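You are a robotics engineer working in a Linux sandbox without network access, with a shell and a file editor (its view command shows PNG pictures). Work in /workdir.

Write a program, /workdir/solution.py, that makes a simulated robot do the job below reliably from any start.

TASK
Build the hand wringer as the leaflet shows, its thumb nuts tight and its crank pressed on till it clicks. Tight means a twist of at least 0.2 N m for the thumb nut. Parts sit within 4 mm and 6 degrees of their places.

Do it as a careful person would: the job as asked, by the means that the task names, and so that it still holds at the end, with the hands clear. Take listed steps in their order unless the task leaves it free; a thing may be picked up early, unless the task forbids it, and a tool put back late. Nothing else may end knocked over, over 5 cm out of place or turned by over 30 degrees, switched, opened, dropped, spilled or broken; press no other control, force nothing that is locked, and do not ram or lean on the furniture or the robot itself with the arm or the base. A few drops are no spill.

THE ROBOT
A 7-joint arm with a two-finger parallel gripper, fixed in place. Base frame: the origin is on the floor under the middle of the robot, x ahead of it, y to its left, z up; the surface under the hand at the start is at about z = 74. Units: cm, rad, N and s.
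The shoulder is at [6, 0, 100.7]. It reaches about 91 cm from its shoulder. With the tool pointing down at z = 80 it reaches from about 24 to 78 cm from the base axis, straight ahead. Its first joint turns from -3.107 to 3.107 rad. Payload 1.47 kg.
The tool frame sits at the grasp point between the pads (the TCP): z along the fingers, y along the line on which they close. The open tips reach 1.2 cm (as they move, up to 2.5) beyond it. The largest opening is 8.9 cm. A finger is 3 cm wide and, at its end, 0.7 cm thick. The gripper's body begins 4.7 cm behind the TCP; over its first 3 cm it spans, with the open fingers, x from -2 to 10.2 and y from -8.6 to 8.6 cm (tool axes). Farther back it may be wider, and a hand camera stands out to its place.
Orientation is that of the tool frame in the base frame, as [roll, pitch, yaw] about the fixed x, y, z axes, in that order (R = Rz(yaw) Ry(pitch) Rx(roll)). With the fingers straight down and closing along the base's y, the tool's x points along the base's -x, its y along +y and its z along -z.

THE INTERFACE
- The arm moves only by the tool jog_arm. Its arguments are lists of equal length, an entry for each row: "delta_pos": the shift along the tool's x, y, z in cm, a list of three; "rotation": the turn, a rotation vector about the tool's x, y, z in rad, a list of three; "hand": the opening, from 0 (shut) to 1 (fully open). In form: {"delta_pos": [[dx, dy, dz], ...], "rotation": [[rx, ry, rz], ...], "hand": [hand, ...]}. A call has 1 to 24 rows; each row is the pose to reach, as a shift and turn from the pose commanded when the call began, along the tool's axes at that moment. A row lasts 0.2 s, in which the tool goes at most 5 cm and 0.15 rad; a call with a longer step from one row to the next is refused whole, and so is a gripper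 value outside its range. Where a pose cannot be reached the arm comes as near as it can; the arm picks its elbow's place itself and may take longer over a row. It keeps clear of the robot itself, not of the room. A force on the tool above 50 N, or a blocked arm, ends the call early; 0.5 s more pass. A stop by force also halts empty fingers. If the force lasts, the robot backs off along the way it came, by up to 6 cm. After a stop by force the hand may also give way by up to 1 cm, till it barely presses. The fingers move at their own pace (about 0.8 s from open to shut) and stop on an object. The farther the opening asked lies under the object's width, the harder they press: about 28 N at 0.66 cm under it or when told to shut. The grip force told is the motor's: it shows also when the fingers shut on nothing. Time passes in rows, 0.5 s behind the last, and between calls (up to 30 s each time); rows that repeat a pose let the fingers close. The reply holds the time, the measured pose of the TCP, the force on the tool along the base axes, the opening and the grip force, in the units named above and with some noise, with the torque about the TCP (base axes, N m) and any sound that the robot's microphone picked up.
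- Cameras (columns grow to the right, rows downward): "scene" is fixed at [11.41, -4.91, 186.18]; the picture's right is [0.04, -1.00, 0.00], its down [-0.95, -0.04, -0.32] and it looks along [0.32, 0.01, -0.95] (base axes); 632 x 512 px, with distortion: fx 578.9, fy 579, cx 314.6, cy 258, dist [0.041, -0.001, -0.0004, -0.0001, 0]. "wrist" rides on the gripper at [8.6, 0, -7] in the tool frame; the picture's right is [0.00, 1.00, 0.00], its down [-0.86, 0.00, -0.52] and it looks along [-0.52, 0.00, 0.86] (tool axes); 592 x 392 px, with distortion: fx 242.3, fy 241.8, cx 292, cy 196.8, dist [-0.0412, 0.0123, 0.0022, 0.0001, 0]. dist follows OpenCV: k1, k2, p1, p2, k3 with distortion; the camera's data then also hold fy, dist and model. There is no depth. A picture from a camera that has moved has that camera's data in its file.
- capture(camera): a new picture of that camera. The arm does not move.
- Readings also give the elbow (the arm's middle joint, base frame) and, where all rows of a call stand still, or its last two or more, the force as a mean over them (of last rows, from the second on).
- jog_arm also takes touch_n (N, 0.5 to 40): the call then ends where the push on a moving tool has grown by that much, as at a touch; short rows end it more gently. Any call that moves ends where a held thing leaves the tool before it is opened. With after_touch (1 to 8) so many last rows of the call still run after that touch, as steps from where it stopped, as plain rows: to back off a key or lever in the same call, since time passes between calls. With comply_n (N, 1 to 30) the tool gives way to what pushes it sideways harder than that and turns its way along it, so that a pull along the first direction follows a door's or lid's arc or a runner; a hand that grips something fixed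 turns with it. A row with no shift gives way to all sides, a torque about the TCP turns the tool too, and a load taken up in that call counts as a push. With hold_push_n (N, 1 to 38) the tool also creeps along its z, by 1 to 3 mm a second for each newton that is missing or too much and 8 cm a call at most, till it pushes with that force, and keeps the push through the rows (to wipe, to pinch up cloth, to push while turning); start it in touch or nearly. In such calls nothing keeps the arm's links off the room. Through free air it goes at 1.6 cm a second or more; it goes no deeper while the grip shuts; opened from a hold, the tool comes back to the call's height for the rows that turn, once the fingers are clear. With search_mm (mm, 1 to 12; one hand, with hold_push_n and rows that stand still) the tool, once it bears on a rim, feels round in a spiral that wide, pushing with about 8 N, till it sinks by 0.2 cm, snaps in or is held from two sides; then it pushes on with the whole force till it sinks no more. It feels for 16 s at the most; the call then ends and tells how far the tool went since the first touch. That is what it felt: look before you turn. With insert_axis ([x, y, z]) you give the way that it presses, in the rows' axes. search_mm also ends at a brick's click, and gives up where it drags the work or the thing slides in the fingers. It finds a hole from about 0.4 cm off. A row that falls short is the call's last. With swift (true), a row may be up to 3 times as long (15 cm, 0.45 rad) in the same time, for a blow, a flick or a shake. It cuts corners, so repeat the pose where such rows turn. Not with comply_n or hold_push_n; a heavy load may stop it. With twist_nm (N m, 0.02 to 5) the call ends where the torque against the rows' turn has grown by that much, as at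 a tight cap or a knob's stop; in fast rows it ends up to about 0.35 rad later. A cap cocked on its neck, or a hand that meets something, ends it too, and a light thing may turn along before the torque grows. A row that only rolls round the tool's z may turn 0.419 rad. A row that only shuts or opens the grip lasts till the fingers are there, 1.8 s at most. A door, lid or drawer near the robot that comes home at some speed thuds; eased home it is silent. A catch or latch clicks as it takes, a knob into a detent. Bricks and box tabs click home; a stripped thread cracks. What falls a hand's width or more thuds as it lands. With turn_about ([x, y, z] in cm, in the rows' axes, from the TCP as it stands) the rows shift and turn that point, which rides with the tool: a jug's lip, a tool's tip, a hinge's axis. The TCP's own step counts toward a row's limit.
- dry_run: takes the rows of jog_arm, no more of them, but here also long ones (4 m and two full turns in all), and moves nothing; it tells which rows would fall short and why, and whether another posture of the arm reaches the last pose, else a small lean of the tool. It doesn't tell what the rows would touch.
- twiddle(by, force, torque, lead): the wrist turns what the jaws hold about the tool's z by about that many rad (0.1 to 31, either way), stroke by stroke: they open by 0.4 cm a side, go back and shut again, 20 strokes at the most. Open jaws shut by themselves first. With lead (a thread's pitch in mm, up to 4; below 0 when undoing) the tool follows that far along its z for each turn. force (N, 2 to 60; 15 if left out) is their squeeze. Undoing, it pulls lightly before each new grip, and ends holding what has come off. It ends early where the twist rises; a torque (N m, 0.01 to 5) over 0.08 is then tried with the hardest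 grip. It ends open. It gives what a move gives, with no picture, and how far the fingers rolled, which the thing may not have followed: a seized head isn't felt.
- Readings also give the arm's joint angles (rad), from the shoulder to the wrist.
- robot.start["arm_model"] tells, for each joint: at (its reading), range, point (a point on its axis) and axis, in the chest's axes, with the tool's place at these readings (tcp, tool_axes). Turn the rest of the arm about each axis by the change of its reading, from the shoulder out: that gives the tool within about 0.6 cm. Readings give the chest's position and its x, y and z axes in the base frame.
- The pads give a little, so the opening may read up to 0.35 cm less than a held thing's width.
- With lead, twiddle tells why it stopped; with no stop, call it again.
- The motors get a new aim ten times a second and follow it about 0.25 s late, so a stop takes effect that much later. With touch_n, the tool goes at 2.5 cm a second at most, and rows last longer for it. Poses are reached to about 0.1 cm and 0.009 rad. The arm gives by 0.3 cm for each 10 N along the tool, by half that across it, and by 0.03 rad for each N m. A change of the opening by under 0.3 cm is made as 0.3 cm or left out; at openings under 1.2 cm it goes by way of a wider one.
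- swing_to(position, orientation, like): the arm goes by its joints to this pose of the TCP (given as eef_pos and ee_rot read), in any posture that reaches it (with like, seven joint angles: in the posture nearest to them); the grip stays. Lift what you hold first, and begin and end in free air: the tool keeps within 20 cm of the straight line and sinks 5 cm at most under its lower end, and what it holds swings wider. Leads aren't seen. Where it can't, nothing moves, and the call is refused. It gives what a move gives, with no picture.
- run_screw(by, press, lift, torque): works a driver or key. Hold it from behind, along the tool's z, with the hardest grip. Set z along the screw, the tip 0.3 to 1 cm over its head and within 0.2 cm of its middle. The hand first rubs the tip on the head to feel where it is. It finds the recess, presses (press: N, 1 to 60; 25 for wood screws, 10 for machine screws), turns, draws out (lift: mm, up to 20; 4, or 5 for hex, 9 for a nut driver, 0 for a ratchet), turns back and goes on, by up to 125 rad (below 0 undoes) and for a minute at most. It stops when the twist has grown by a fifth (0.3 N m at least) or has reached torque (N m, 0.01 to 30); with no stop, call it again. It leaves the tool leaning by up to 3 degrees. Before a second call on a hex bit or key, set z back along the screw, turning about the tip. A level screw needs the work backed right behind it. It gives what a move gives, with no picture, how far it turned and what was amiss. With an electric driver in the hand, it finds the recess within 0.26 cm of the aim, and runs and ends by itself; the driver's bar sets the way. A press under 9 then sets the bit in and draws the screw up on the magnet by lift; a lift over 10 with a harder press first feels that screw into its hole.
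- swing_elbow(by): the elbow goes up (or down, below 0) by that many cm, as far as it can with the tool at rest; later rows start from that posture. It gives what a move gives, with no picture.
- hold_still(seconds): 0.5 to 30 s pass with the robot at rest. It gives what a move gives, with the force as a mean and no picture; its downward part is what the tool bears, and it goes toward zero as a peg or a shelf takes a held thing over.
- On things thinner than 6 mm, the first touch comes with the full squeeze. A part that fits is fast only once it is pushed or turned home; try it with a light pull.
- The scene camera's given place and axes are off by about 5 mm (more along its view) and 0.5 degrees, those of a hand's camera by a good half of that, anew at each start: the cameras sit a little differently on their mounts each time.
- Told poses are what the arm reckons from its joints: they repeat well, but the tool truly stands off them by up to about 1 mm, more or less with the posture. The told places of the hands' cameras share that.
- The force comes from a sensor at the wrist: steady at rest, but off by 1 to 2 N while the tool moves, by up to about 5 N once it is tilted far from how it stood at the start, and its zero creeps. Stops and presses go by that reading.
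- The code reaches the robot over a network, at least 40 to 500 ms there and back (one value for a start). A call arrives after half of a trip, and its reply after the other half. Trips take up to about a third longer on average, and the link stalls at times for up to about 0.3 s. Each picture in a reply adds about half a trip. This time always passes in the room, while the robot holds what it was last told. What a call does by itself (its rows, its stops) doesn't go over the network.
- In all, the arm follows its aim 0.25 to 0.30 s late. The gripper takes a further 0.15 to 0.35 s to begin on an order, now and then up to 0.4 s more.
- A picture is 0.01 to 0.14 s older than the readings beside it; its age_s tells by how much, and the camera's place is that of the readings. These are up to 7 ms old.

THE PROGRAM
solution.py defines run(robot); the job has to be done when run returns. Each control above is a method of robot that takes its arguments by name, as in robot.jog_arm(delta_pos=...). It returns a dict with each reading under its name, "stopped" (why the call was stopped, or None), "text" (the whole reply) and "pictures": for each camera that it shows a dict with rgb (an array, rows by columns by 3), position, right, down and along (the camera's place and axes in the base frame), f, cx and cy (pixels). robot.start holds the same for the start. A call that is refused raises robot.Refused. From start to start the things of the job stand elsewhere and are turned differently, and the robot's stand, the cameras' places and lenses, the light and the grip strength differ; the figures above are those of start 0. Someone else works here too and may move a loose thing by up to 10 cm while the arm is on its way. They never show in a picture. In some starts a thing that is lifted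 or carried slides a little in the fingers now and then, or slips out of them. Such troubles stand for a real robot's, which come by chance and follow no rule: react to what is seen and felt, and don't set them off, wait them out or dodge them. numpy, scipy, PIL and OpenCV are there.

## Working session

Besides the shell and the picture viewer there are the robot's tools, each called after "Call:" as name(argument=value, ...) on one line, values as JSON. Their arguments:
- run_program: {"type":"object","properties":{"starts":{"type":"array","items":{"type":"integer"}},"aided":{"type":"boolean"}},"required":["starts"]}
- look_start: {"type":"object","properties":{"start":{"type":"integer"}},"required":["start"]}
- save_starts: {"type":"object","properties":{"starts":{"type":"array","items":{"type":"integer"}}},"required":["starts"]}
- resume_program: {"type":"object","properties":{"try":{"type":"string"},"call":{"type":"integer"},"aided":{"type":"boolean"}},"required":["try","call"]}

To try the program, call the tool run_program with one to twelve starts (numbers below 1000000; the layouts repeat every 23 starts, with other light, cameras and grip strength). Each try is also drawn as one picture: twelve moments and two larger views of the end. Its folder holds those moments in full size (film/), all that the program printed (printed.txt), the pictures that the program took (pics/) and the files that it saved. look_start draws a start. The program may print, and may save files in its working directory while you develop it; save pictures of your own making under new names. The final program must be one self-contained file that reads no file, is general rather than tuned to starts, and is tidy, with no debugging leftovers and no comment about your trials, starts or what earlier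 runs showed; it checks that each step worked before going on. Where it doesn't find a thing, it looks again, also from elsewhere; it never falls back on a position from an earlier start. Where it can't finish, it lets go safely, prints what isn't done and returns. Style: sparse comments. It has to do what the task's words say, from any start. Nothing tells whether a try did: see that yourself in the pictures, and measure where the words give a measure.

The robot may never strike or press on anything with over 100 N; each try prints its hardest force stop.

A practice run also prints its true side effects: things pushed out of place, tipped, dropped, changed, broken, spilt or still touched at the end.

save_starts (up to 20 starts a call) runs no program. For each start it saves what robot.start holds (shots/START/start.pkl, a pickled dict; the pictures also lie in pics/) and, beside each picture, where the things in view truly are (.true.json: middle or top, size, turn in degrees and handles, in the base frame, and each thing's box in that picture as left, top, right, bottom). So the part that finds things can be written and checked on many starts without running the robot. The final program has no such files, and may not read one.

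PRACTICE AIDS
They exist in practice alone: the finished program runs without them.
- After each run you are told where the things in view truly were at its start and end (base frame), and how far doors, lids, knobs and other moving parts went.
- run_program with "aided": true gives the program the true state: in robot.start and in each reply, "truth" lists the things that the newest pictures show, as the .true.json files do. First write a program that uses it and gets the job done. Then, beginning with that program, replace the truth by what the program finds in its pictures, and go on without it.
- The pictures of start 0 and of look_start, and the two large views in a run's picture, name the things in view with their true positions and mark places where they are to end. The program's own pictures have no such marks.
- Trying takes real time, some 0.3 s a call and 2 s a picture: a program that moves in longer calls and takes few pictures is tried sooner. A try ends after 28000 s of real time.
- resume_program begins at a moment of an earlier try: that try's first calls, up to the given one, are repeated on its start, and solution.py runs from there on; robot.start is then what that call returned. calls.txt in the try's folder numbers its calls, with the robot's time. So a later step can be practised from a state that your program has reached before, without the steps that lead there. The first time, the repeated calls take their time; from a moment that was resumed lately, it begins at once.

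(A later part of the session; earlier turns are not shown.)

```bash
cd /workdir; cat src/l_job.py; cat tmp/mk.sh tmp/wrap.py tmp/rp.py tmp/lg.sh tmp/ed.py; ls runs | tail; ls runs/018* 2>/dev/null | head -30
```

```text
ENDS, AXLE, PITCH, TIGHT = (-ROD_X, ROD_X), 7.1, 1.25, 0.3
RODS = ((-ROD_X, -ROD_Y), (ROD_X, ROD_Y), (-ROD_X, ROD_Y), (ROD_X, -ROD_Y))
# The leaflet's steps: each part with its seat in the bed's axes.
STEPS = [(kind, pose(place)) for kind, places in (
    (PAN, [(0, 0, BED_TOP)]),
    (PEDESTAL, [(x, 0, BED_TOP) for x in ENDS]),
    (DRIVE, [(0, 0, AXLE)]),
    (WOOD, [(x, 0, AXLE) for x in ENDS]),
    (IDLE, [(0, 0, 11.2)]),
    (PRESSURE, [(x, 0, 11.15) for x in ENDS]),
    (SPRING, [(x, y, 13.0) for x, y in RODS]),
    (BRIDGE, [(0, 0, 15.4)]),
    (NUT, [(x, y, 16.2) for x, y in RODS]),
    (CRANK, [(COLLAR, 0, AXLE)])) for place in places]
NUDGES = 0.12 * np.array([(0, 0), (0, 0), (1, 0), (-1, 0), (0, 1), (0, -1)])


class Job:
    def __init__(self, robot):
        self.robot, self.world = robot, World()
        self.arm = Arm(robot, self.world)
        self.sight = Sight(robot, self.arm, self.world)
        self.planner = Planner(self.arm, self.world)
        self.todo, self.snags = list(STEPS), []

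    @property
    def bed(self):
        return self.world.of(BED)[0]

    def build(self):
        self.sight.survey()
        self.choose_end()
        while self.todo:
            self.step(*self.todo[0])
            self.todo.pop(0)

    def choose_end(self):
        """Turns the bed's axes so that the crank comes to the end where there is more room for it."""
        wringer = World()
        costs = []
        for T in (self.bed.T, self.bed.T @ pose(R=rz(math.pi))):
            wringer.things = [Thing(BED, T)] + [Thing(kind, T @ seat) for kind, seat in STEPS[:-1]]
            scenery = [t for t in self.world.things if t.kind in SCENERY]
            wringer.things += scenery
            planner = Planner(self.arm, wringer)
            hanging = apply(T @ STEPS[-1][1], CRANK.skin)
            cost = 5.0 * any(t.distance(hanging).min() < 0.3 for t in scenery)
            for crank in self.world.of(CRANK):
                plan = planner.plan(crank, planner.seat_goals(*STEPS[-1]))
                cost += plan[1].cost if plan else 20.0
            costs.append((cost, T))
        self.world.move_bed(min(costs, key=lambda c: c[0])[1])

    def step(self, kind, seat):
        """Brings one part to its seat, starting over after a mishap."""
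        self.snags = []
        for attempts_left in range(7, -1, -1):
            try:
                if self.fetch(kind, seat):
                    return
            except Trouble as trouble:
                self.recover(trouble)
                if not attempts_left:
                    raise
        raise Trouble(f"the {kind.name} cannot be turned the right way")

    def recover(self, trouble):
        try:
            if self.arm.load:
                self.lay_aside()
        except Lost as lost:
            trouble = lost
        if isinstance(trouble, Lost):
            self.world.things.remove(trouble.thing)
            self.world.dropped = True
            self.arm.line(moved(self.arm.aim, 4 * UP), rest=8)
            self.arm.grip(OPEN)
            self.sight.look_around(trouble.thing.kind, trouble.thing.middle)

    def find(self, kind):
        """A loose part of this kind, freshly seen from close by."""
        def merit(thing):
            return thing.score - 0.3 * sum(np.linalg.norm(T[:2, 3] - thing.middle[:2]) < 3 for T in self.snags)

        for _ in range(12):
            guess = max((t for t in self.world.loose() if t.kind is kind), key=merit, default=None)
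            self.arm.grip(OPEN)
            if guess is None:
                self.sight.search([kind])
                continue
            thing = self.sight.look(guess)
            if thing:
                return thing
            if len(self.world.of(kind)) < kind.count:
                self.sight.look_around(kind, guess.middle)
        raise Trouble(f"the {kind.name} was not found")

    def fetch(self, kind, seat):
        """Takes a part to its seat; False if it had to be set down for a better grip."""
        def untried(grasp):
            return all(np.greater(apart(thing.T @ grasp, T), (0.6, 0.2)).any() for T in self.snags)

        thing = self.find(kind)
        plan = self.planner.plan(thing, self.planner.seat_goals(kind, seat),
                                 lambda grasp: untried(grasp) and (kind is not NUT or centred(grasp)))
        if plan:
            self.pick(thing, plan[0])
            self.mount(seat, plan[1])
            return True
        plan = self.planner.plan(thing, self.planner.rest_goals(thing), untried, bound=20.0)
        if not plan:
            self.snags.append(thing.T)
            raise Trouble(f"the {kind.name} cannot be gripped")
        self.pick(thing, plan[0])
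        self.set_down(plan[1])
        return False

    def pick(self, thing, take):
        arm, name = self.arm, thing.kind.name
        T = thing.T @ take.grasp
        top = apply(thing.T, thing.kind.hull)[:, 2].max()
        rise = UP * max(5.0, top + 2.5 - apply(T, (0, 0, tip(take.width)))[2])
        arm.grip(take.opening)
        arm.travel(moved(T, rise))
        if not self.sight.confirm(thing):
            raise Trouble(f"the {name} has been moved")
        T = thing.T @ take.grasp
        if arm.line(moved(T, 0.6 * UP), step=1.0, touch_n=5):
            arm.line(T, step=0.2, rest=1, touch_n=5)
        if arm.T[2, 3] < T[2, 3] + 0.25:
            arm.grip(0)
        if arm.opening or abs(arm.width - take.width) > 0.35:
            self.snags.append(T)
            arm.grip(take.opening)
            arm.line(moved(T, rise))
            raise Trouble(f"the {name} was not gripped")
        off = inv(T) @ arm.T
        arm.load, arm.grasp = thing, take.grasp @ pose(off[:3, 3] * [1, 0, 1], ry(rotvec(off[:3, :3])[1]))
        self.sight.memorise()
        arm.line(moved(arm.aim, rise), step=1.5)

    def set_down(self, put):
        arm = self.arm
        arm.travel(moved(put.goal @ arm.grasp, 4 * UP))
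        self.sight.check_load(self.sight.snap())
        T = put.goal @ arm.grasp
        arm.line(moved(T, 4 * UP))
        if arm.line(moved(T, UP), step=0.5, touch_n=4):
            arm.line(moved(T, UP * (put.drop - 0.1)), step=0.15, touch_n=4)
        arm.release(put.opening)
        arm.line(moved(arm.aim, 6 * UP))

    def lay_aside(self):
        """Puts the held part down in the open."""
        arm = self.arm
        put = self.planner.put(arm.load, arm.grasp, arm.width, self.planner.rest_goals(arm.load))
        if not put:
            raise Trouble(f"there is no place to put the {arm.load.kind.name} down")
        self.set_down(put)

    def line_up(self, seat, put, offset):
        """Measures the held part and the bed from `offset` off the seat; gives the way to put it there."""
        arm, load, searched = self.arm, self.arm.load, False
        for _ in range(4):
            arm.travel(moved(put.goal @ arm.grasp, self.bed.T[:3, :3] @ offset))
            local = inv(self.bed.T) @ put.goal
            view = self.sight.snap()
            self.sight.check_load(view)
            if not self.sight.track_bed([view]) and not searched:
                self.sight.find_bed()
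                searched = True
            goals = self.planner.seat_goals(load.kind, seat)
            same = min(goals, key=lambda goal: apart(goal[1], self.bed.T @ local)[1])
            put = (self.planner.put(load, arm.grasp, arm.width, [same])
                   or self.planner.put(load, arm.grasp, arm.width, goals))
            if not put or (load.kind is NUT and not centred(arm.grasp, 0.45)):
                raise Trouble(f"the {load.kind.name} has slid in the fingers")
            far, angle = apart(moved(put.goal @ arm.grasp, self.bed.T[:3, :3] @ offset), arm.T)
            if far < 0.5 and angle < 0.05:
                return put
        raise Trouble(f"the {load.kind.name} cannot be lined up")

    def mount(self, seat, put):
        arm, thing = self.arm, self.arm.load
        kind, rise = thing.kind, rise_for(thing.kind, seat)
        offset, across = (np.array([2.5, 0, 0]), [1, 2]) if kind is CRANK else (rise * UP, [0, 1])
        fit = {CRANK: self.press_on, NUT: self.screw_on}.get(kind, self.lower)
        for shift in NUDGES:
            put = self.line_up(seat, put, offset)
            T = moved(put.goal @ arm.grasp, self.bed.T[:3, across] @ shift)
            if fit(T, put, ROD_TOP - seat[2, 3]):
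                break
            back = self.bed.T[:3, :3] @ offset
            arm.line(moved(arm.aim, back * (1 - (arm.aim - T)[:3, 3] @ back / (back @ back))), step=1.0)
        else:
            raise Trouble(f"the {kind.name} does not go on")
        arm.release(put.opening)
        thing.seat = seat if kind is CRANK else inv(self.bed.T) @ put.goal
        thing.T = self.bed.T @ thing.seat
        arm.line(moved(arm.aim, UP * max(6.0, rise)), step=2.0)
        if not self.sight.seated(thing, [self.sight.snap()]):
            arm.grip(OPEN)
            self.sight.seated(thing, self.sight.close_views(thing))

    def lower(self, T, put, meet):
        """Lowers the held part to the tool pose T; `meet` is how far over that it meets the rods."""
        arm = self.arm
        legs = [(0.8, 1.0, 8), (-0.3, 0.12, 5)]
        if arm.load.kind in THREADED:
            arm.line(moved(T, UP * (meet + 0.4)), rest=2)
            legs.insert(0, (meet - 0.7, 0.12, 5))
        for height, step, force in legs:
            height = max(height, put.drop or height)
            if height < (arm.aim - T)[2, 3] - 0.05 and not arm.line(moved(T, UP * height), step=step, touch_n=force):
                break
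        return (arm.T - T)[2, 3] < put.drop + 0.2

    def screw_on(self, T, put, meet):
        """Starts the held nut on its rod and turns it till it is tight; False if the thread does not take."""
        arm = self.arm
        axis = pose((T @ inv(arm.grasp))[:3, 3])
        arm.line(moved(T, UP * (meet + 0.4)), rest=2)
        arm.line(moved(T, UP * (meet - 0.6)), step=0.06, touch_n=3)
        arm.rows([axis @ pose(-UP * 0.1 * PITCH * a / (2 * math.pi), rz(-a)) @ inv(axis) @ arm.aim
                  for a in np.arange(0.1, 1.55, 0.1)])
        here = arm.aim
        if arm.line(moved(here, 0.4 * UP), step=0.05, touch_n=3):
            arm.line(moved(here, -0.2 * UP), step=0.06, touch_n=3)
        else:
            arm.line(here)
        arm.release(put.opening)
        arm.line(pose([*axis[:2, 3], here[2, 3]], downward(heading(-T[:3, 0]))))
        for _ in range(6):
            arm.twiddle(31, torque=TIGHT, lead=PITCH)
            if "rose to the torque" in arm.stopped:
                return True
        raise Trouble("the thumb nut does not come tight")

    def press_on(self, T, put, meet):
        """Pushes the held crank onto the stub; True at the click."""
        arm, out = self.arm, self.bed.T[:3, 0]
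        arm.line(moved(T, 1.8 * out), rest=2)
        idle = arm.force @ out
        for left in np.arange(1.6, -1.3, -0.2):
            arm.line(moved(T, left * out), rest=3)
            if "snap" in arm.heard or "click" in arm.heard:
                arm.line(moved(arm.T, 0.03 * out))
                return True
            if arm.force @ out - idle > (8 if left > 0.7 else 30):
                break
        return False

    def leave(self):
        arm = self.arm
        if arm.load:
            self.lay_aside()
        G, _ = arm.gate(arm.aim, TABLE + ROD_TOP + 12)
        if G is not None:
            arm.line(G)


def run(robot):
    job = Job(robot)
    try:
        job.build()
    except Trouble as why:
        print(f"Not done ({why}): " + ", ".join(kind.name for kind, _ in job.todo))
    job.leave()
cd /workdir; if [ "$1" = final ]; then cat src/*.py > solution.py; else cat src/*.py tmp/wrap.py > solution.py; fi; python3 -c "import runpy; runpy.run_path('solution.py')" && echo ok; rm -f log.txt; python3 -m pyflakes solution.py 2>/dev/null | head


import pickle, time, sys, traceback
np.set_printoptions(precision=2, suppress=True, linewidth=200)
_LOG = open('log.txt', 'w'); _S = dict(depth=0, job=None, pics=0, truth=[], calls=0); _SNAPS = []
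_NAMES = {'wringer bed': BED, 'drip pan': PAN, 'pedestal block': PEDESTAL, 'wooden block': WOOD, 'pressure block': PRESSURE, 'drive roller': DRIVE, 'idle roller': IDLE, 'wringer bridge': BRIDGE, 'pressure spring': SPRING, 'thumb nut': NUT}
def L(*a): print(' ' * _S['depth'] + ' '.join(str(x) for x in a), file=_LOG, flush=True)
def _short(s): return (s or '').replace('the force on the tool changed by as much as was asked', 'TOUCH').replace('stopped in row', 'row')[:170]
def _tilt(T): return math.degrees(math.acos(np.clip(T[2, 2], -1, 1)))
def _terr(t):
    c = [(np.linalg.norm(np.array(s['centre']) - t.middle), s) for s in _S['truth'] if _NAMES.get(s['name']) is t.kind or (t.kind is CRANK and 'crank' in s['name'])]
    if not c: return ''
    d, s = min(c, key=lambda x: x[0])
    return 'terr %s tilt %.1f' % (t.middle - np.array(s['centre']), s['tilt'])
def _d(t): return '%s %s yaw %.1f tilt %.1f s%.2f %s' % (t.kind.name, t.middle, math.degrees(heading(t.T[:3, 0])), _tilt(t.T), t.score, _terr(t))
class _Rec:
    def __init__(s, r): s.r = r; s.start = r.start; s.Refused = r.Refused
    def __getattr__(s, n):
        def f(**k):
            _S['calls'] += 1
            r = getattr(s.r, n)(**k)
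            if n == 'capture':
                _S['truth'] = r.get('truth', []); _S['pics'] += 1; _S['pic'] = {a: b for a, b in r['pictures'][k['camera']].items() if a != 'rgb'}
            else:
                o = {a: b for a, b in k.items() if a not in ('delta_pos', 'rotation', 'hand', 'position', 'orientation', 'like')}
                L('.%d' % _S['calls'], n[:5], len(k.get('hand', '')) or '', np.array(k['delta_pos'][-1]) if 'delta_pos' in k else '', o or '', 't%.0f' % r['time'], r['eef_pos'], 'F', r.get('mean force', r['ft_force']), r['moment'], 'w', r['grip_width'], r.get('heard', ''), _short(r['stopped']), *[(a, r[a]) for a in ('fingers rolled', 'strokes') if a in r])
            return r
        return f
def _hook(cls, name, pre=None, post=None):
    f = getattr(cls, name)
    def g(self, *a, **k):
        t0 = time.process_time(); m = pre(self, *a, **k) if pre else None; _S['depth'] += 1
        try: r = f(self, *a, **k)
        except Trouble as e:
            _S['depth'] -= 1
            if not getattr(e, 'told', 0): L('!!', name, type(e).__name__, e); e.told = 1
            raise
        _S['depth'] -= 1
        if post: L(name, post(self, r, m, *a, **k), 'cpu%.0f' % (time.process_time() - t0))
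        return r
    setattr(cls, name, g)
def _state(job):
    w, a, s = job.world, job.arm, job.sight
    return dict(things=[(t.kind.name, t.T, t.score, t.seat, t is a.load) for t in w.things], dropped=w.dropped, mount=s.mount.copy(), tone=s.tone, shift=s.shift, width=a.width, grasp=a.grasp, reply={k: v for k, v in a.reply.items() if k != 'pictures'}, todo=len(job.todo), call=_S['calls'])
def _snap(self, r, m):
    _SNAPS.append(dict(_state(_S['job']), n=_S['pics'], pic=_S['pic'], truth=_S['truth'], by=sys._getframe(2).f_code.co_name)); return '#%d' % _S['pics']
_hook(Sight, 'snap', None, _snap)
_hook(Sight, 'survey', None, lambda s, r, m: 'mount %s %s\n' % (s.mount[:3, 3], np.degrees(rotvec(s.mount[:3, :3]))) + '\n'.join('   ' + _d(t) for t in s.world.things))
_hook(Sight, 'look', lambda s, t: L('look at', _d(t)), lambda s, r, m, t: r and _d(r))
for _n in ('search', 'look_around', 'find_bed'): _hook(Sight, _n, lambda s, *a, _n=_n: L('>', _n, a[:1] and getattr(a[0], 'name', '')), lambda s, r, m, *a: [(t.kind.name[:4], t.middle.round(1).tolist(), round(t.score, 2)) for t in s.world.loose() if a and (t.kind is a[0] or (isinstance(a[0], list) and t.kind in a[0]))])
_judge = judge
def judge(thing, views, others):
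    r = _judge(thing, views, others); _S['judged'] = (thing, r); return r
def _last(T):
    g, ok = _S['judged']; return 'seen %s s%.2f d%s a%s' % (ok, g.score, apply(g.T, g.kind.middle) - apply(T, g.kind.middle), np.degrees(rotvec(g.T[:3, :3] @ T[:3, :3].T)))
_hook(Sight, 'confirm', lambda s, t: t.T, lambda s, r, m, t: '%s %s %s' % (r, _last(m), _terr(t)))
_hook(Sight, 'seated', lambda s, t, v: t.T, lambda s, r, m, t, v: '%s %s %s' % (r, _last(m), _terr(t)))
_hook(Sight, 'track_bed', lambda s, v: s.world.of(BED)[0].T, lambda s, r, m, v: '%s %s' % (r, _last(m)))
_hook(Sight, 'check_load', lambda s, v: s.arm.grasp, lambda s, r, m, v: 's%.2f d%s a%s %s' % (s.arm.load.score, apply(inv(s.arm.grasp), s.arm.load.kind.middle) - apply(inv(m), s.arm.load.kind.middle), np.degrees(rotvec(s.arm.grasp[:3, :3].T @ m[:3, :3])), _terr(s.arm.load)))
def _plan(s, p, m, t, *a, **k):
    if not p: return 'NONE'
    take, put = p; ln = lambda T: math.degrees(math.acos(np.clip(-T[2, 2], -1, 1))) * np.sign(-T[2, 0] + 1e-9)
    return '%.1f+%.1f w%.1f/%.1f/%.1f l%.0f/%.0f p%s drop %.1f' % (take.cost, put.cost, take.width, take.opening, put.opening, ln(t.T @ take.grasp), ln(put.goal @ take.grasp), apply(take.grasp, (0, 0, tip(take.width))).round(1), put.drop)
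_hook(Planner, 'plan', None, _plan)
_hook(Job, 'step', lambda s, k, seat: L('STEP', k.name, seat[:3, 3], 'call', _S['calls']), lambda s, r, m, k, seat: 'done')
for _n in ('pick', 'set_down', 'mount', 'recover', 'lay_aside'): _hook(Job, _n, lambda s, *a, _n=_n: L('>', _n))
for _n in ('lower', 'screw_on', 'press_on'): _hook(Job, _n, lambda s, T, *a: L('> to', T[:3, 3]), lambda s, r, m, T, *a: '%s left %s' % (r, (s.arm.T - T)[:3, 3]))
_init = Job.__init__
def _init2(self, robot): _init(self, robot); _S['job'] = self
Job.__init__ = _init2
_run = run
def run(robot):
    t0 = time.time()
    try: _run(_Rec(robot))
    except Exception: L(traceback.format_exc()); print(traceback.format_exc()[-500:])
    st = {k: v for k, v in robot.start.items() if k != 'pictures'}
    pickle.dump(dict(snaps=_SNAPS, start=st, end=_state(_S['job'])), open('data.pkl', 'wb'))
    L('END real %.0f cpu %.0f' % (time.time() - t0, time.process_time()))
exec(open('/workdir/tmp/dev.py').read())
class Fake:
    class Refused(Exception): pass
def rdir(n): return os.path.dirname(sorted(glob.glob('/workdir/runs/*_start%d/data.pkl'%n))[-1]) if isinstance(n,int) else '/workdir/runs/'+n
_D={}
def data(n):
    if n not in _D: _D[n]=pickle.load(open(rdir(n)+'/data.pkl','rb'))
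    return _D[n]
def pics(n): return sorted(glob.glob(rdir(n)+'/pics/*.png'),key=lambda f:(int(os.path.basename(f).split('_')[0]),f))
def snap_of(n,k): return [s for s in data(n)['snaps'] if s['n']==k][0]
def view_at(n,k,mount=None,tone=None):
    s=snap_of(n,k); e=data(n)['end']
    v=View(dict(s['pic'],rgb=cv2.imread(pics(n)[k+1])[:,:,::-1]),e['mount'].copy() if mount is None else mount,s['shift'])
    v.hide_hand(s['width']); v.colours=colour_maps(v.rgb,e['tone']); return v
def state(n,k):
    s=snap_of(n,k) if k else data(n)['end']; r=Fake(); r.start=dict(data(n)['start']); r.start.update(s['reply'])
    r.start['pictures']={c:json.load(open('%s/pics/000_%s.json'%(rdir(n),c))) for c in ('wrist','scene')}
    job=Job(r); w,a,g=job.world,job.arm,job.sight; w.dropped=s['dropped']
    for name,T,score,seat,held in s['things']:
        t=Thing(KN[name],T); t.score,t.seat=score,seat; w.things.append(t)
        if held: a.load,a.grasp=t,s['grasp']
    g.mount,g.tone,g.shift=s['mount'].copy(),s['tone'],s['shift']; job.todo=STEPS[len(STEPS)-s['todo']:]
    return job
def show(items,out='/workdir/tmp/o.png',sc=1,cols=2,lines=True):
    ims=[]
    for n,k in items:
        j=state(n,k); im=draw(view_at(n,k),j.world.things if lines else [],sc); cv2.putText(im,'%s #%d'%(n,k),(4,14),0,.5,(0,255,255),1); ims.append(im)
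    grid(ims,out,cols)
def grid(ims,out='/workdir/tmp/o.png',cols=2):
    while len(ims)%cols: ims.append(0*ims[0])
    cv2.imwrite(out,np.vstack([np.hstack(ims[i:i+cols]) for i in range(0,len(ims),cols)]))
def big(v,things,t,sc=3,size=(200,130)):
    im=cv2.resize(v.rgb[:,:,::-1].astype(np.uint8),None,fx=sc,fy=sc,interpolation=cv2.INTER_CUBIC)
    for x in ([t] if t else []):
        p,_=x.kind.edges(apply(inv(x.T),v.eye)); X=apply(x.T,p); ok=(apply(inv(v.T),X)[:,2]>2)&v.inside(v.project(X))
        for o in things: ok&=o.entry(X,v.eye-X,-.06)>1
        for u in v.project(X[ok]): cv2.circle(im,tuple(int(c) for c in (u+.5)*sc-.5),1,(255,255,0),-1)
    c=(v.project(t.middle) if t else np.array([296,200]))*sc
    return cv2.getRectSubPix(im,(size[0]*sc,size[1]*sc),tuple(map(float,c)))
# lg.sh start from_call to_call
f=$(ls /workdir/runs/*_start$1/log.txt | tail -1)
awk -v a=$2 -v b=$3 '{ if (match($0,/^ *\.[0-9]+ /)) { s=$1; sub(/\./,"",s); c=s+0 } if (c>=a && c<=b) print }' $f | sed "s/ cpu[0-9]*\$//; s/seen True //; s/ tilt 0.0\$//; s/  */ /g; s/jog_a/j/; s/{'touch_n': \([0-9]*\)}/T\1/; s/, / /g; s/'//g" | cut -c1-${4:-190}
def sub(p,a,b,n=1):
    p='/workdir/'+p; s=open(p).read(); assert a in s,(p,a); open(p,'w').write(s.replace(a,b) if n==0 else s.replace(a,b,n))
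def between(p,a,b,new):
    p='/workdir/'+p; s=open(p).read(); i=s.index(a); j=s.index(b,i+1) if b else len(s); open(p,'w').write(s[:i]+new+s[j:])
016_start99
017_start230
017_start233
017_start236
018_start230
018_start233
018_start236
018_start240
019_start236
020_start236
runs/018_start230:
calls.txt
data.pkl
film
film.png
log.txt
pics
printed.txt
solution.py

runs/018_start233:
calls.txt
data.pkl
film
film.png
log.txt
pics
printed.txt
solution.py

runs/018_start236:
calls.txt
data.pkl
film
film.png
log.txt
pics
printed.txt
solution.py
```

View /workdir/runs/018_start233/film.png

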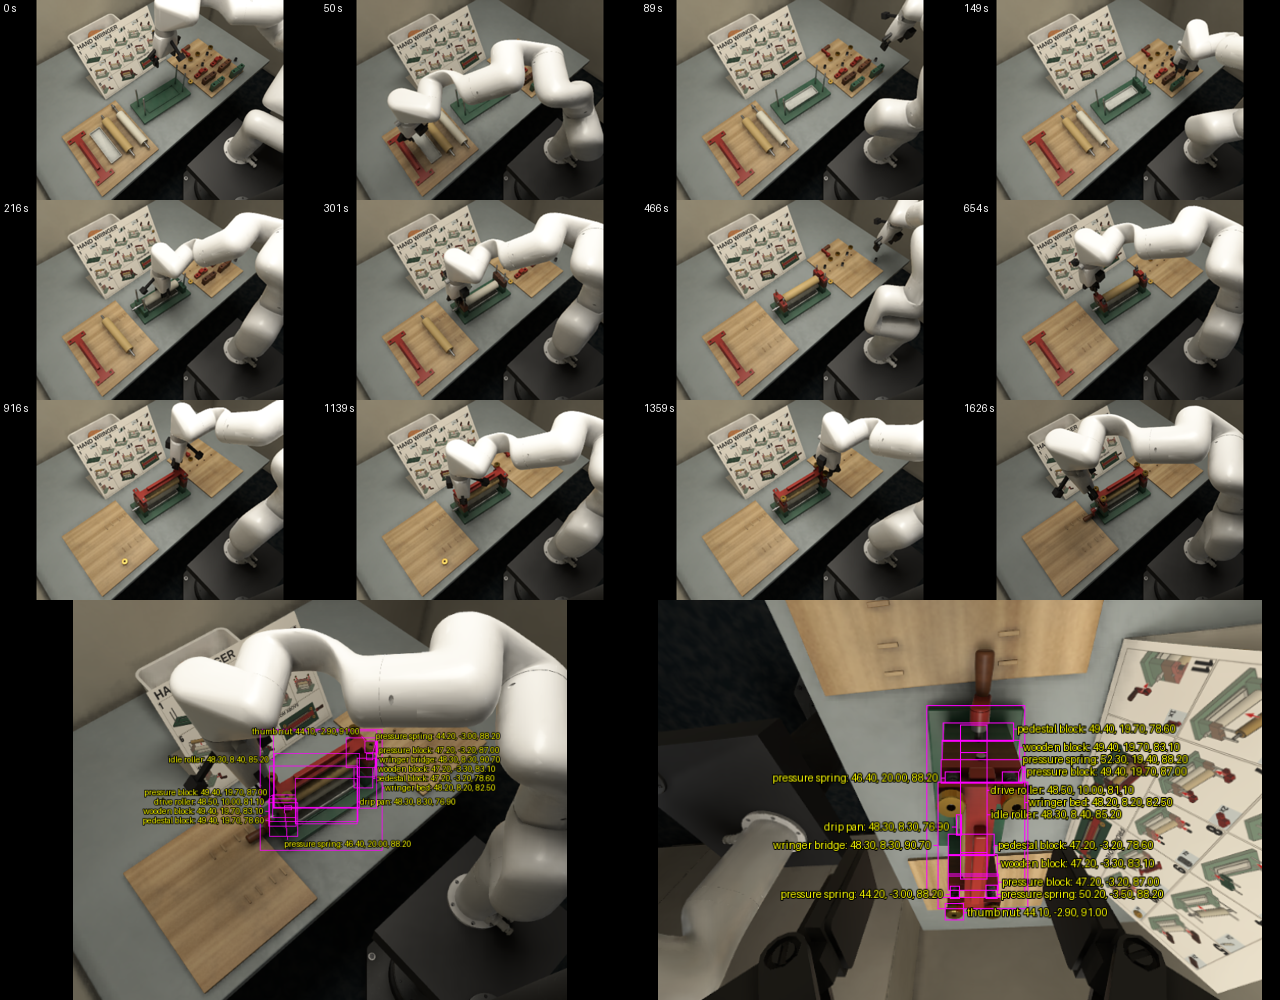

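```bash
cd /workdir; grep -vE '^ *\.[0-9]+ |snap #|^   [a-z].* yaw|> (pick|mount|to)|^step done|look at' runs/018_start233/log.txt | sed 's/ cpu[0-9]*$//; s/  */ /g' | cut -c1-150 | head -190; cat tmp/dev.py; cat tmp/t14.py
```

```text
survey mount [-0.15 -0.2 0.15] [-0.18 -0.21 -0.16]
plan 1.7+0.2 w6.7/8.1/8.1 l12/12 p[ 2.1 -0.5 -2.3] drop 0.0
plan 1.7+0.3 w6.7/8.1/8.1 l12/12 p[ 2.1 -0.5 -2.3] drop 0.0
STEP drip pan [0. 0. 2.1] call 18
 look drip pan [46.94 42.78 75.61] yaw 179.2 tilt 0.0 s0.72 terr [-0.06 -0.02 -0.09] tilt 0.0
 plan 1.5+0.3 w5.6/6.3/7.0 l0/0 p[0. 0. 0.7] drop 0.0
 confirm True seen True s0.66 d[-0.02 0.03 -0.01] a[ 0.03 0.32 -0.04] terr [-0.08 0.01 -0.1 ] tilt 0.0
 check_load s0.63 d[0.03 0. 0.05] a[-0. -0.02 -0.03] terr [-0.08 0.03 -0.16] tilt 0.0
 track_bed False seen False s0.00 d[-0.01 -0.01 0. ] a[ 0. 0. -0.]
 > find_bed ()
 track_bed True seen True s0.72 d[-0.03 0.02 -0.02] a[-0. 0. 0.04]
 find_bed []
 check_load s0.63 d[ 0.01 -0. 0.03] a[ 0.01 0.13 -0. ] terr [-0.04 0.01 -0.16] tilt 0.0
 track_bed False seen False s0.00 d[ 0.02 -0.03 0. ] a[-0. -0. 0.05]
 lower True left [ 0.04 0.04 -0.06]
 seated True seen True s0.78 d[0.04 0.09 0.04] a[ 0.12 -0.13 0.02] terr [-0.06 -0.01 -0.12] tilt 0.0
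STEP pedestal block [-11.5 0. 2.1] call 43
 look pedestal block [ 33.57 -32.77 77.38] yaw 176.9 tilt 0.1 s0.69 terr [-0.03 0.03 -0.02] tilt 0.0
 plan 1.1+0.3 w2.2/3.6/3.6 l30/30 p[0. 2.6 3.6] drop 0.0
 confirm True seen True s0.74 d[ 0. -0.02 -0. ] a[ 0.24 -0.17 -0.22] terr [-0.03 0.02 -0.02] tilt 0.0
 check_load s0.56 d[ 0.06 -0. -0.05] a[-0. 0.27 -0.16] terr [0. 0. 0.01] tilt 0.0
 track_bed True seen True s0.65 d[ 0.04 -0.02 -0.01] a[-0. 0. 0.1]
 lower True left [0.01 0. 0.13]
 seated True seen True s0.63 d[-0.07 0.01 0.08] a[-0.21 0.08 0.11] terr [ 0.03 0.02 -0.15] tilt 0.0
STEP pedestal block [11.5 0. 2.1] call 69
 look pedestal block [ 34.96 -18.77 77.37] yaw 178.1 tilt 0.0 s0.70 terr [-0.04 0.03 -0.03] tilt 0.0
 plan 1.1+0.4 w2.2/3.6/3.6 l30/30 p[0. 2.6 3.6] drop 0.0
 confirm True seen True s0.82 d[0.01 0.02 0. ] a[ 0.13 0.04 -0.09] terr [-0.03 0.05 -0.03] tilt 0.0
 check_load s0.60 d[ 0.02 0. -0.05] a[-0.01 -0.13 -0.11] terr [ 0.01 -0.02 -0.03] tilt 0.0
 track_bed True seen True s0.62 d[ 0.03 -0. 0. ] a[ 0. 0. -0.18]
 lower True left [0.03 0.05 0.12]
 seated True seen True s0.68 d[-0.04 0.05 0.07] a[-0.22 0.06 0.18] terr [-0. -0.08 -0.1 ] tilt 0.0
STEP drive roller [0. 0. 7.1] call 93
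 look drive roller [46.74 29.22 76.9 ] yaw -0.8 tilt 0.0 s0.59 terr [-0.16 0.02 0. ] tilt 90.0
 plan 0.5+0.2 w4.0/5.4/5.4 l0/-0 p[ 0. 0. -1.] drop 0.0
 confirm True seen True s0.45 d[ 0. 0.02 -0. ] a[ 0. 0.2 -0.06] terr [-0.16 0.04 -0. ] tilt 90.0
 check_load s0.64 d[-0.03 -0.01 0.06] a[ 0. 0.24 -0.04] terr [-0. -0.17 -0.07] tilt 90.0
 track_bed False seen False s0.00 d[-0.02 0.01 -0. ] a[0. 0. 0.02]
 > find_bed ()
 track_bed True seen True s0.62 d[ 0.02 -0.04 -0.01] a[-0. 0. -0.07]
 find_bed []
 check_load s0.56 d[-0.01 0. 0.1 ] a[-0. -0.07 -0.07] terr [-0.05 -0.19 -0.01] tilt 90.0
 track_bed False seen False s0.00 d[-0.04 0.01 -0. ] a[0. 0. 0.09]
 lower True left [ 0.02 -0.08 0.07]
 seated True seen True s0.71 d[-0.02 0.07 -0.02] a[ 0.66 -0.06 0.09] terr [-0.1 -0.15 -0.09] tilt 90.0
STEP wooden block [-11.5 0. 7.1] call 119
 look wooden block [ 40.45 -18.76 76.92] yaw -1.9 tilt 0.0 s0.73 terr [-0.05 0.04 0.02] tilt 0.0
 plan 0.6+0.0 w2.2/3.6/3.6 l0/0 p[0. 0. 3.3] drop 0.0
 confirm True seen True s0.78 d[ 0. -0.02 -0.01] a[ 0.09 0.07 -0. ] terr [-0.05 0.02 0.01] tilt 0.0
 check_load s0.66 d[ 0.01 -0. -0.01] a[ 0.04 0.01 -0.03] terr [-0.08 -0.03 -0.05] tilt 0.0
 track_bed True seen True s0.65 d[-0.02 -0.02 0. ] a[-0. 0. 0.18]
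 lower True left [0.03 0.01 0.12]
 seated True seen True s0.61 d[ 0.01 -0.01 0.07] a[-0.41 0.06 0.38] terr [-0.06 0.05 -0.1 ] tilt 0.0
STEP wooden block [11.5 0. 7.1] call 144
 look wooden block [ 40.47 -31.16 76.93] yaw 2.0 tilt 0.1 s0.74 terr [-0.03 0.04 0.03] tilt 0.0
 plan 0.5+0.1 w2.2/3.6/3.6 l-0/0 p[0. 0. 3.3] drop 0.0
 confirm True seen True s0.78 d[-0.04 -0.01 0. ] a[-0.04 -0. 0.04] terr [-0.07 0.03 0.03] tilt 0.0
 check_load s0.72 d[ 0.02 -0.01 -0.03] a[ 0.19 -0.19 0.05] terr [-0.07 -0. -0.03] tilt 1.0
 track_bed True seen True s0.63 d[-0. 0.03 0.01] a[-0. -0. -0.1]
 lower False left [-0. 0.05 0.44]
 check_load s0.70 d[ 0.01 -0.01 -0.01] a[ 0.13 0.06 -0. ] terr [-0.03 -0.02 -0.03] tilt 0.0
 track_bed True seen True s0.65 d[-0.02 -0.01 0.01] a[-0. 0. -0.06]
 lower False left [ 0.02 -0.05 0.52]
 check_load s0.73 d[-0. -0. 0.01] a[ 0.09 -0.02 -0. ] terr [ 0. 0.02 -0.04] tilt 0.0
 track_bed True seen True s0.65 d[0.01 0. 0.01] a[ 0. 0. -0.02]
 lower True left [ 0.02 -0.02 0.06]
 seated True seen True s0.70 d[-0.02 0.08 0.03] a[ 0.23 -0.2 -0. ] terr [-0. -0.02 -0.03] tilt 0.0
STEP idle roller [ 0. 0. 11.2] call 182
 look idle roller [46.63 36.21 76.86] yaw -0.8 tilt 0.0 s0.47 terr [-0.27 0.01 -0.04] tilt 90.0
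 plan 0.3+0.2 w4.0/5.4/5.4 l-0/-0 p[ 1.5 -0. -1. ] drop 0.0
 confirm True seen True s0.50 d[ 0.01 0.03 -0. ] a[0. 0.02 0.01] terr [-0.26 0.03 -0.05] tilt 90.0
 check_load s0.48 d[0.01 0. 0.08] a[-0. 0.09 0.03] terr [-0.03 -0.16 0.02] tilt 89.0
 track_bed True seen True s0.38 d[-0.02 0.02 -0.01] a[0. 0. 0.04]
 lower True left [0. 0.04 0.04]
 seated True seen True s0.65 d[ 0.04 -0.01 0.17] a[ 1.07 -0.1 0.05] terr [-0.12 -0.16 -0.07] tilt 90.0
STEP pressure block [-11.5 0. 11.15] call 204
 look pressure block [ 45.97 -31.17 76.72] yaw 2.2 tilt 0.0 s0.65 terr [-0.03 0.03 0.02] tilt 0.0
 plan 0.5+0.3 w2.1/3.5/3.5 l12/12 p[0. 0. 2.3] drop 0.4
 confirm True seen True s0.71 d[-0.01 -0.04 -0. ] a[-0.08 0.05 -0.15] terr [-0.03 -0.01 0.01] tilt 0.0
 check_load s0.75 d[0.01 0. 0.32] a[-0.01 1.39 0.04] terr [-0.06 0.05 -0.12] tilt 1.0
 track_bed True seen True s0.69 d[ 0.04 -0.01 -0.01] a[-0. -0. 0.11]
 lower True left [-0. 0. 0.17]
 seated True seen True s0.66 d[0.05 0.04 0.17] a[ 0.56 -0.27 0.01] terr [-0.05 -0.02 -0.2 ] tilt 0.0
STEP pressure block [11.5 0. 11.15] call 229
 look pressure block [ 45.94 -18.76 76.66] yaw 178.1 tilt 0.0 s0.65 terr [-0.06 0.04 -0.04] tilt 0.0
 plan 0.6+0.4 w2.1/3.5/3.5 l0/0 p[0. 0. 2.3] drop 0.4
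 confirm True seen True s0.72 d[ 0.03 -0.02 0.01] a[ 0.2 0.03 -0.08] terr [-0.03 0.02 -0.04] tilt 0.0
 check_load s0.63 d[-0.01 -0. 0. ] a[ 0.03 -0.54 -0.07] terr [-0.01 0.06 -0.04] tilt 0.0
 track_bed True seen True s0.61 d[-0.02 0.03 -0. ] a[-0. -0. -0.07]
 lower True left [0.06 0.01 0.16]
 seated True seen True s0.61 d[0.05 0.03 0.11] a[ 0.1 -0.61 -0.43] terr [-0.11 0.01 -0.16] tilt 0.0
STEP spring [-11.5 -3. 13. ] call 257
 look spring [ 39.84 -40.79 75.11] yaw -0.0 tilt 0.0 s0.49 terr [-0.06 0.11 -0.09] tilt 0.0
 plan 0.8+0.6 w1.5/2.9/2.9 l0/0 p[ 0.1 -0.5 0.7] drop 0.0
 confirm True seen True s0.47 d[-0.03 -0.02 0. ] a[ 0.06 0.04 -0. ] terr [-0.09 0.09 -0.08] tilt 0.0
 check_load s0.34 d[-0.03 0. -0.01] a[0. 0.19 0. ] terr [-0.07 0.03 -0.13] tilt 0.0
 track_bed True seen True s0.69 d[ 0.03 -0.03 -0. ] a[-0. -0. 0.02]
 lower True left [-0.02 -0.01 0.09]
 seated True seen True s0.58 d[-0.05 -0.02 0.05] a[-0.79 -1.33 0.01] terr [-0.07 -0.01 -0.19] tilt 0.0
STEP spring [11.5 3. 13. ] call 282
 look spring [ 49.53 -23.77 76.02] yaw -0.0 tilt 0.0 s0.52 terr [-0.07 0.03 -0.08] tilt 0.0
 plan 0.8+0.7 w1.5/2.9/2.9 l0/0 p[-0.5 0. 0.7] drop 0.0
 confirm True seen True s0.45 d[-0. 0.01 -0. ] a[0.13 0.01 0. ] terr [-0.08 0.03 -0.09] tilt 0.0
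 check_load s0.34 d[-0.02 0. -0.01] a[ 0.01 -0.51 -0. ] terr [-0.15 0. -0.1 ] tilt 0.0
 track_bed True seen True s0.58 d[-0.05 0.03 0.01] a[-0. 0. 0.01]
 lower True left [ 0.02 -0.03 0.03]
 seated True seen True s0.47 d[ 0.01 0.02 -0.03] a[ 1.41 -0.72 0. ] terr [-0.13 -0.02 -0.13] tilt 0.0
STEP spring [-11.5 3. 13. ] call 307
 look spring [ 53.16 -31.57 76.04] yaw 0.0 tilt 0.0 s0.57 terr [-0.04 0.03 -0.06] tilt 0.0
 plan 0.9+0.7 w1.5/2.9/2.9 l0/0 p[0.1 0.5 0.7] drop 0.0
 confirm True seen True s0.50 d[-0.03 -0.03 -0. ] a[-0.01 -0.15 -0. ] terr [-0.07 -0. -0.06] tilt 0.0
 check_load s0.34 d[-0.04 -0. -0.03] a[ 0. 0.31 -0. ] terr [-0.05 0.08 -0.07] tilt 0.0
 track_bed True seen True s0.61 d[-0. -0.02 0. ] a[-0. 0. 0.03]
 lower True left [ 0.01 -0.03 0.14]
 seated True seen True s0.51 d[-0.04 -0.03 -0. ] a[-1.03 -0.59 -0. ] terr [-0.09 0.06 -0.17] tilt 0.0
STEP spring [11.5 -3. 13. ] call 332
 look spring [ 54.84 -15.37 76.01] yaw 0.0 tilt 0.0 s0.48 terr [-0.06 0.03 -0.09] tilt 0.0
 plan 0.7+0.7 w1.5/2.9/2.9 l0/-0 p[ 0.4 -0.3 0.7] drop 0.0
 confirm True seen True s0.54 d[-0.02 0.01 0. ] a[-0.06 0.02 0. ] terr [-0.08 0.04 -0.09] tilt 0.0
 check_load s0.22 d[-0.01 0. -0. ] a[-0.01 0.61 0. ] terr [-0.1 -0.04 -0.2 ] tilt 0.0
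 track_bed True seen True s0.50 d[-0.04 -0.02 0.01] a[0. 0. 0.14]
 lower True left [0.07 0.01 0.03]
 seated True seen True s0.45 d[0. 0.03 0. ] a[ 1.29 -0.19 -0. ] terr [-0.14 -0.01 -0.12] tilt 0.0
STEP bridge [ 0. 0. 15.4] call 359
 look bridge [47.07 50.79 76.24] yaw -0.9 tilt 0.1 s0.69 terr [-0.03 -0.01 0.04] tilt 0.0
 plan 0.3+0.2 w1.4/2.8/2.8 l-0/-0 p[0. 0. 1.5] drop 0.0
 confirm True seen True s0.63 d[-0. 0. 0.] a[-0.02 -0.23 0.06] terr [-0.04 -0.01 0.04] tilt 0.0
 check_load s0.00 d[-0.05 -0.01 0.02] a[-0. -0.01 0.02] terr [-0.09 -0.07 -0.03] tilt 0.0
 track_bed True seen True s0.92 d[ 0.02 0. -0. ] a[ 0. -0. -0.1]
 lower True left [-0.02 -0.03 0.1 ]
 seated True seen True s0.65 d[0.02 0.06 0.08] a[-0.21 0.66 0.21] terr [-0.04 0.01 -0.07] tilt 0.0
STEP thumb nut [-11.5 -3. 16.2] call 383
 look thumb nut [ 46.03 -11.02 74.98] yaw 174.3 tilt 14.0 s0.67 terr [-0.07 0.08 -0.02] tilt 14.0
 plan NONE
 plan 2.1+0.0 w2.6/4.0/4.0 l-2/12 p[0. 0. 1.] drop 0.0
 confirm True seen True s0.60 d[-0.02 -0. -0. ] a[-0.09 0.02 0. ] terr [-0.08 0.08 -0.02] tilt 14.0
 > set_down
 check_load s0.61 d[ 0.02 -0. 0.01] a[ 0.03 0.81 -0.01] terr [ 0.03 -0.05 0.01] tilt 4.0
 look thumb nut [ 55.25 -36.86 75.64] yaw 0.0 tilt 0.0 s0.64 terr [-1.55 -9.26 -0.06] tilt 0.0
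 plan 0.7+0.1 w2.6/4.0/4.0 l0/0 p[0. 0. 0.5] drop 0.0
 confirm True seen True s0.58 d[-0. 0.02 0. ] a[ 0.07 -0.03 0. ] terr [-1.55 -9.24 -0.06] tilt 0.0
 check_load s0.62 d[0.02 0. 0. ] a[ 0. 0.37 -0. ] terr [-6.66 18.21 17. ] tilt 0.0
 track_bed True seen True s0.73 d[ 0.09 -0. 0. ] a[-0. -0. -0.05]
 screw_on True left [-0.05 0.04 0.13]
 seated True seen True s0.65 d[-0.04 0.01 -0. ] a[ 1.58 -0.29 0.01] terr [-6.64 18.28 15.18] tilt 0.0
STEP thumb nut [11.5 3. 16.2] call 441
 look thumb nut [ 56.77 -21.8 75.7 ] yaw 0.0 tilt 0.0 s0.66 terr [-0.03 0. 0. ] tilt 0.0
 plan 0.7+0.1 w2.6/4.0/4.0 l0/-0 p[0. 0. 0.5] drop 0.0
 confirm True seen True s0.54 d[-0. 0.02 -0. ] a[-0.04 -0.08 0. ] terr [-0.03 0.03 0. ] tilt 0.0
 check_load s0.63 d[-0.02 0. -0.02] a[-0. 0.49 -0. ] terr [ 11.3 -21.06 17.07] tilt 0.0
 track_bed True seen True s0.65 d[-0.06 0.04 0. ] a[ 0. 0. -0.05]
 screw_on True left [ 0.01 -0.03 0.12]
 seated True seen True s0.57 d[0.03 0.01 0.06] a[ 0.28 -0.02 -0. ] terr [-0.01 -0.02 -0.07] tilt 0.0
STEP thumb nut [-11.5 3. 16.2] call 472
 look thumb nut [34.96 40.93 75.68] yaw 0.0 tilt 0.0 s0.69 terr [-0.04 -0.07 -0.02] tilt 0.0
 plan 0.7+0.1 w2.6/4.0/4.0 l0/0 p[0. 0. 0.5] drop 0.0
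 confirm True seen True s0.53 d[ 0.02 0.04 -0. ] a[ 0.11 -0.11 0. ] terr [-0.02 -0.03 -0.03] tilt 0.0
 check_load s0.63 d[-0.02 0. -0.03] a[ 0.01 -0.59 -0. ] terr [-0.03 0.07 -0.03] tilt 0.0
 track_bed True seen True s0.61 d[-0.01 -0.03 0. ] a[-0. 0. -0.]
 screw_on True left [-0.01 -0. 0.17]
 seated True seen True s0.71 d[-0. 0.02 0.07] a[-1.26 0.7 -0. ] terr [ 0. -0.05 -0.11] tilt 0.0
STEP thumb nut [11.5 -3. 16.2] call 503
 look thumb nut [ 56.75 -27.59 75.68] yaw -0.0 tilt 0.0 s0.65 terr [ 10.45 -47.59 -15.32] tilt 0.0
 plan 0.7+0.1 w2.6/4.0/4.0 l0/-0 p[0. 0. 0.5] drop 0.0
 confirm True seen True s0.69 d[-0. 0.01 -0. ] a[-0.22 -0.09 0. ] terr [-0.06 0.02 -0.02] tilt 0.0
 check_load s0.59 d[0.02 0.01 0.01] a[-0. 1.49 -0. ] terr [ 8.21 22.18 1.75] tilt 0.0
 track_bed True seen True s0.72 d[ 0.05 0.03 -0. ] a[-0. -0. 0.]
 screw_on True left [ 0.07 -0.04 0.26]
 seated True seen True s0.56 d[ 0.01 -0.01 0.02] a[ 0.49 -0.32 -0. ] terr [ 5.99 -0.59 -0.07] tilt 0.0
STEP crank [15. 0. 7.1] call 533
 look crank [ 62.05 -25.22 76.02] yaw -89.8 tilt 90.1 s0.47 
 plan 1.5+0.2 w6.7/8.1/8.1 l12/12 p[ 2.1 -0.5 -2.3] drop 0.0
 confirm True seen True s0.40 d[ 0.02 -0.05 0.01] a[ 0.24 -0.42 -0.43] 
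 check_load s0.34 d[ 0.07 0. -0.03] a[-0.04 -0.96 -0.05] 
 track_bed False seen False s0.00 d[ 0. -0.02 0. ] a[ 0. -0. 0.02]
 > find_bed ()
 track_bed False seen False s0.00 d[ 0.03 -0.01 -0. ] a[-0. -0. -0.]
 find_bed []
 check_load s0.34 d[ 0.01 0.01 -0.02] a[-0.03 -0.11 -0.04] 
 track_bed False seen False s0.00 d[-0.05 0.02 0. ] a[-0. 0. 0.02]
 press_on True left [-0.08 0.03 0.02]
 seated True seen True s0.24 d[-0.02 0. 0.06] a[ 0.16 -0.25 0.13] 
END real 2686 cpu 134
import glob,json,pickle,sys,re,time,os
MODS=sorted(glob.glob('/workdir/src/*.py'))
for _m in MODS: exec(compile(open(_m).read(),_m,'exec'))
np.set_printoptions(precision=2,suppress=True,linewidth=170)
RUNS=sorted(glob.glob('/workdir/runs/01[56]_start*'),key=lambda d:int(d.split('start')[1]))
def rundir(n): return [d for d in RUNS if d.endswith('start%d'%n)][0]
def T_of(r): return pose(r['eef_pos'], Rotation.from_euler('xyz', r['ee_rot']).as_matrix())
def load(d):
    D=pickle.load(open(d+'/data.pkl','rb')); fs=sorted(glob.glob(d+'/pics/*_wrist.png'))[1:]
    shift=np.array(D['start']['wrist']['position'])-apply(T_of(D['start']),CAMERA); mount=np.eye(4); views=[]
    for r,f in zip(D['rec'],fs):
        v=View(dict(r['pic'],rgb=cv2.imread(f)[:,:,::-1]),mount,shift); v.tag=r['tag']; v.w=r['w']; v.hide_hand(r['w'])
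        views.append(v)
    return D,views,mount
NAMES={'wringer bed':BED,'drip pan':PAN,'pedestal block':PEDESTAL,'wooden block':WOOD,'pressure block':PRESSURE,'drive roller':DRIVE,'idle roller':IDLE,'wringer bridge':BRIDGE,'pressure spring':SPRING,'thumb nut':NUT}
def draw(v,things,sc=2,others=None):
    im=cv2.resize(v.rgb[:,:,::-1].astype(np.uint8),None,fx=sc,fy=sc,interpolation=cv2.INTER_CUBIC)
    cs,_=cv2.findContours(cv2.resize(v.free.astype(np.uint8),None,fx=sc,fy=sc),cv2.RETR_LIST,cv2.CHAIN_APPROX_NONE); cv2.drawContours(im,cs,-1,(255,255,0),1)
    for t in things:
        p,_=t.kind.edges(apply(inv(t.T),v.eye)); X=apply(t.T,p); ok=apply(inv(v.T),X)[:,2]>2
        for o in things: ok&=o.entry(X,v.eye-X,-.06)>1
        for u in v.project(X[ok]): cv2.circle(im,tuple(int(x) for x in (u+.5)*sc-.5),1 if sc>2 else 0,(255,0,255) if t.kind.colours[0]!='red' else (255,255,0),-1)
    return im
def prep(n):
    d=rundir(n); D,views,mount=load(d); tone=table_tone(views[:5])
    for v in views: v.colours=colour_maps(v.rgb,tone)
    return d,D,views,mount
def truth_err(D,t):
    c=[(np.linalg.norm(np.array(s['centre'])-t.middle),s) for s in D['seen'] if NAMES.get(s['name']) is t.kind]
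    return min(c,key=lambda x:x[0]) if c else (9,None)
def tilt(t): return math.degrees(math.acos(np.clip(t.T[2,2],-1,1)))
KN={k.name:k for k in PARTS+SCENERY+[BED]}
def finger_view(views):
    v=copy.copy(views[0]); v.rgb=np.sort([x.rgb for x in views],axis=0)[-2]; v.free=np.ones_like(v.free); return v
def crop(v,things,t,sc=4,size=(130,95),at=None):
    im=draw(v,things,sc); u=v.project(t.middle if at is None else apply(t.T,at))*sc
    return cv2.getRectSubPix(im,(size[0]*sc,size[1]*sc),tuple(map(float,u)))
exec(open('/workdir/tmp/rp.py').read())
def tru(s,name,mid):
    c=[(np.linalg.norm(np.array(t['centre'])-mid),t) for t in s['truth'] if NAMES.get(t['name']) is KN[name]]
    c=min(c,key=lambda x:x[0]) if c else (9,None)
    return c[1] if c[0]<2 else None
def pairs(n):
    ref=None
    for s in data(n)['snaps']:
        held=[t for t in s['things'] if t[4]]
        if s['by']=='memorise': ref=s
        elif held and ref: yield ref,s,held[0][0]
if __name__=='__main__':
  for n in sys.argv[1:]:
    last=None
    for ref,s,name in pairs(n):
        k=KN[name]; T0=T_of(ref['reply']); T1=T_of(s['reply'])
        m0=apply(T0@inv(ref['grasp']),k.middle); t0=tru(ref,name,m0); t1=tru(s,name,apply(T1@inv(ref['grasp']),k.middle))
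        if not t0 or not t1: continue
        d=np.array(t1['centre'])-apply(T1@inv(T0),t0['centre'])
        if last is None or last[0] is not ref: print(n[-3:],ref['n'],name[:9],'grasp err(tool)',T0[:3,:3].T@(m0-t0['centre']),'tilt',t0['tilt'],end=' '); last=(ref,np.zeros(3)); new=1
        else: new=0
        if np.linalg.norm(d-last[1])>.17: print('   #%d slide world'%s['n'],d,'tool',T1[:3,:3].T@d,'tilt',t1['tilt']); last=(ref,d)
        elif new: print()
```

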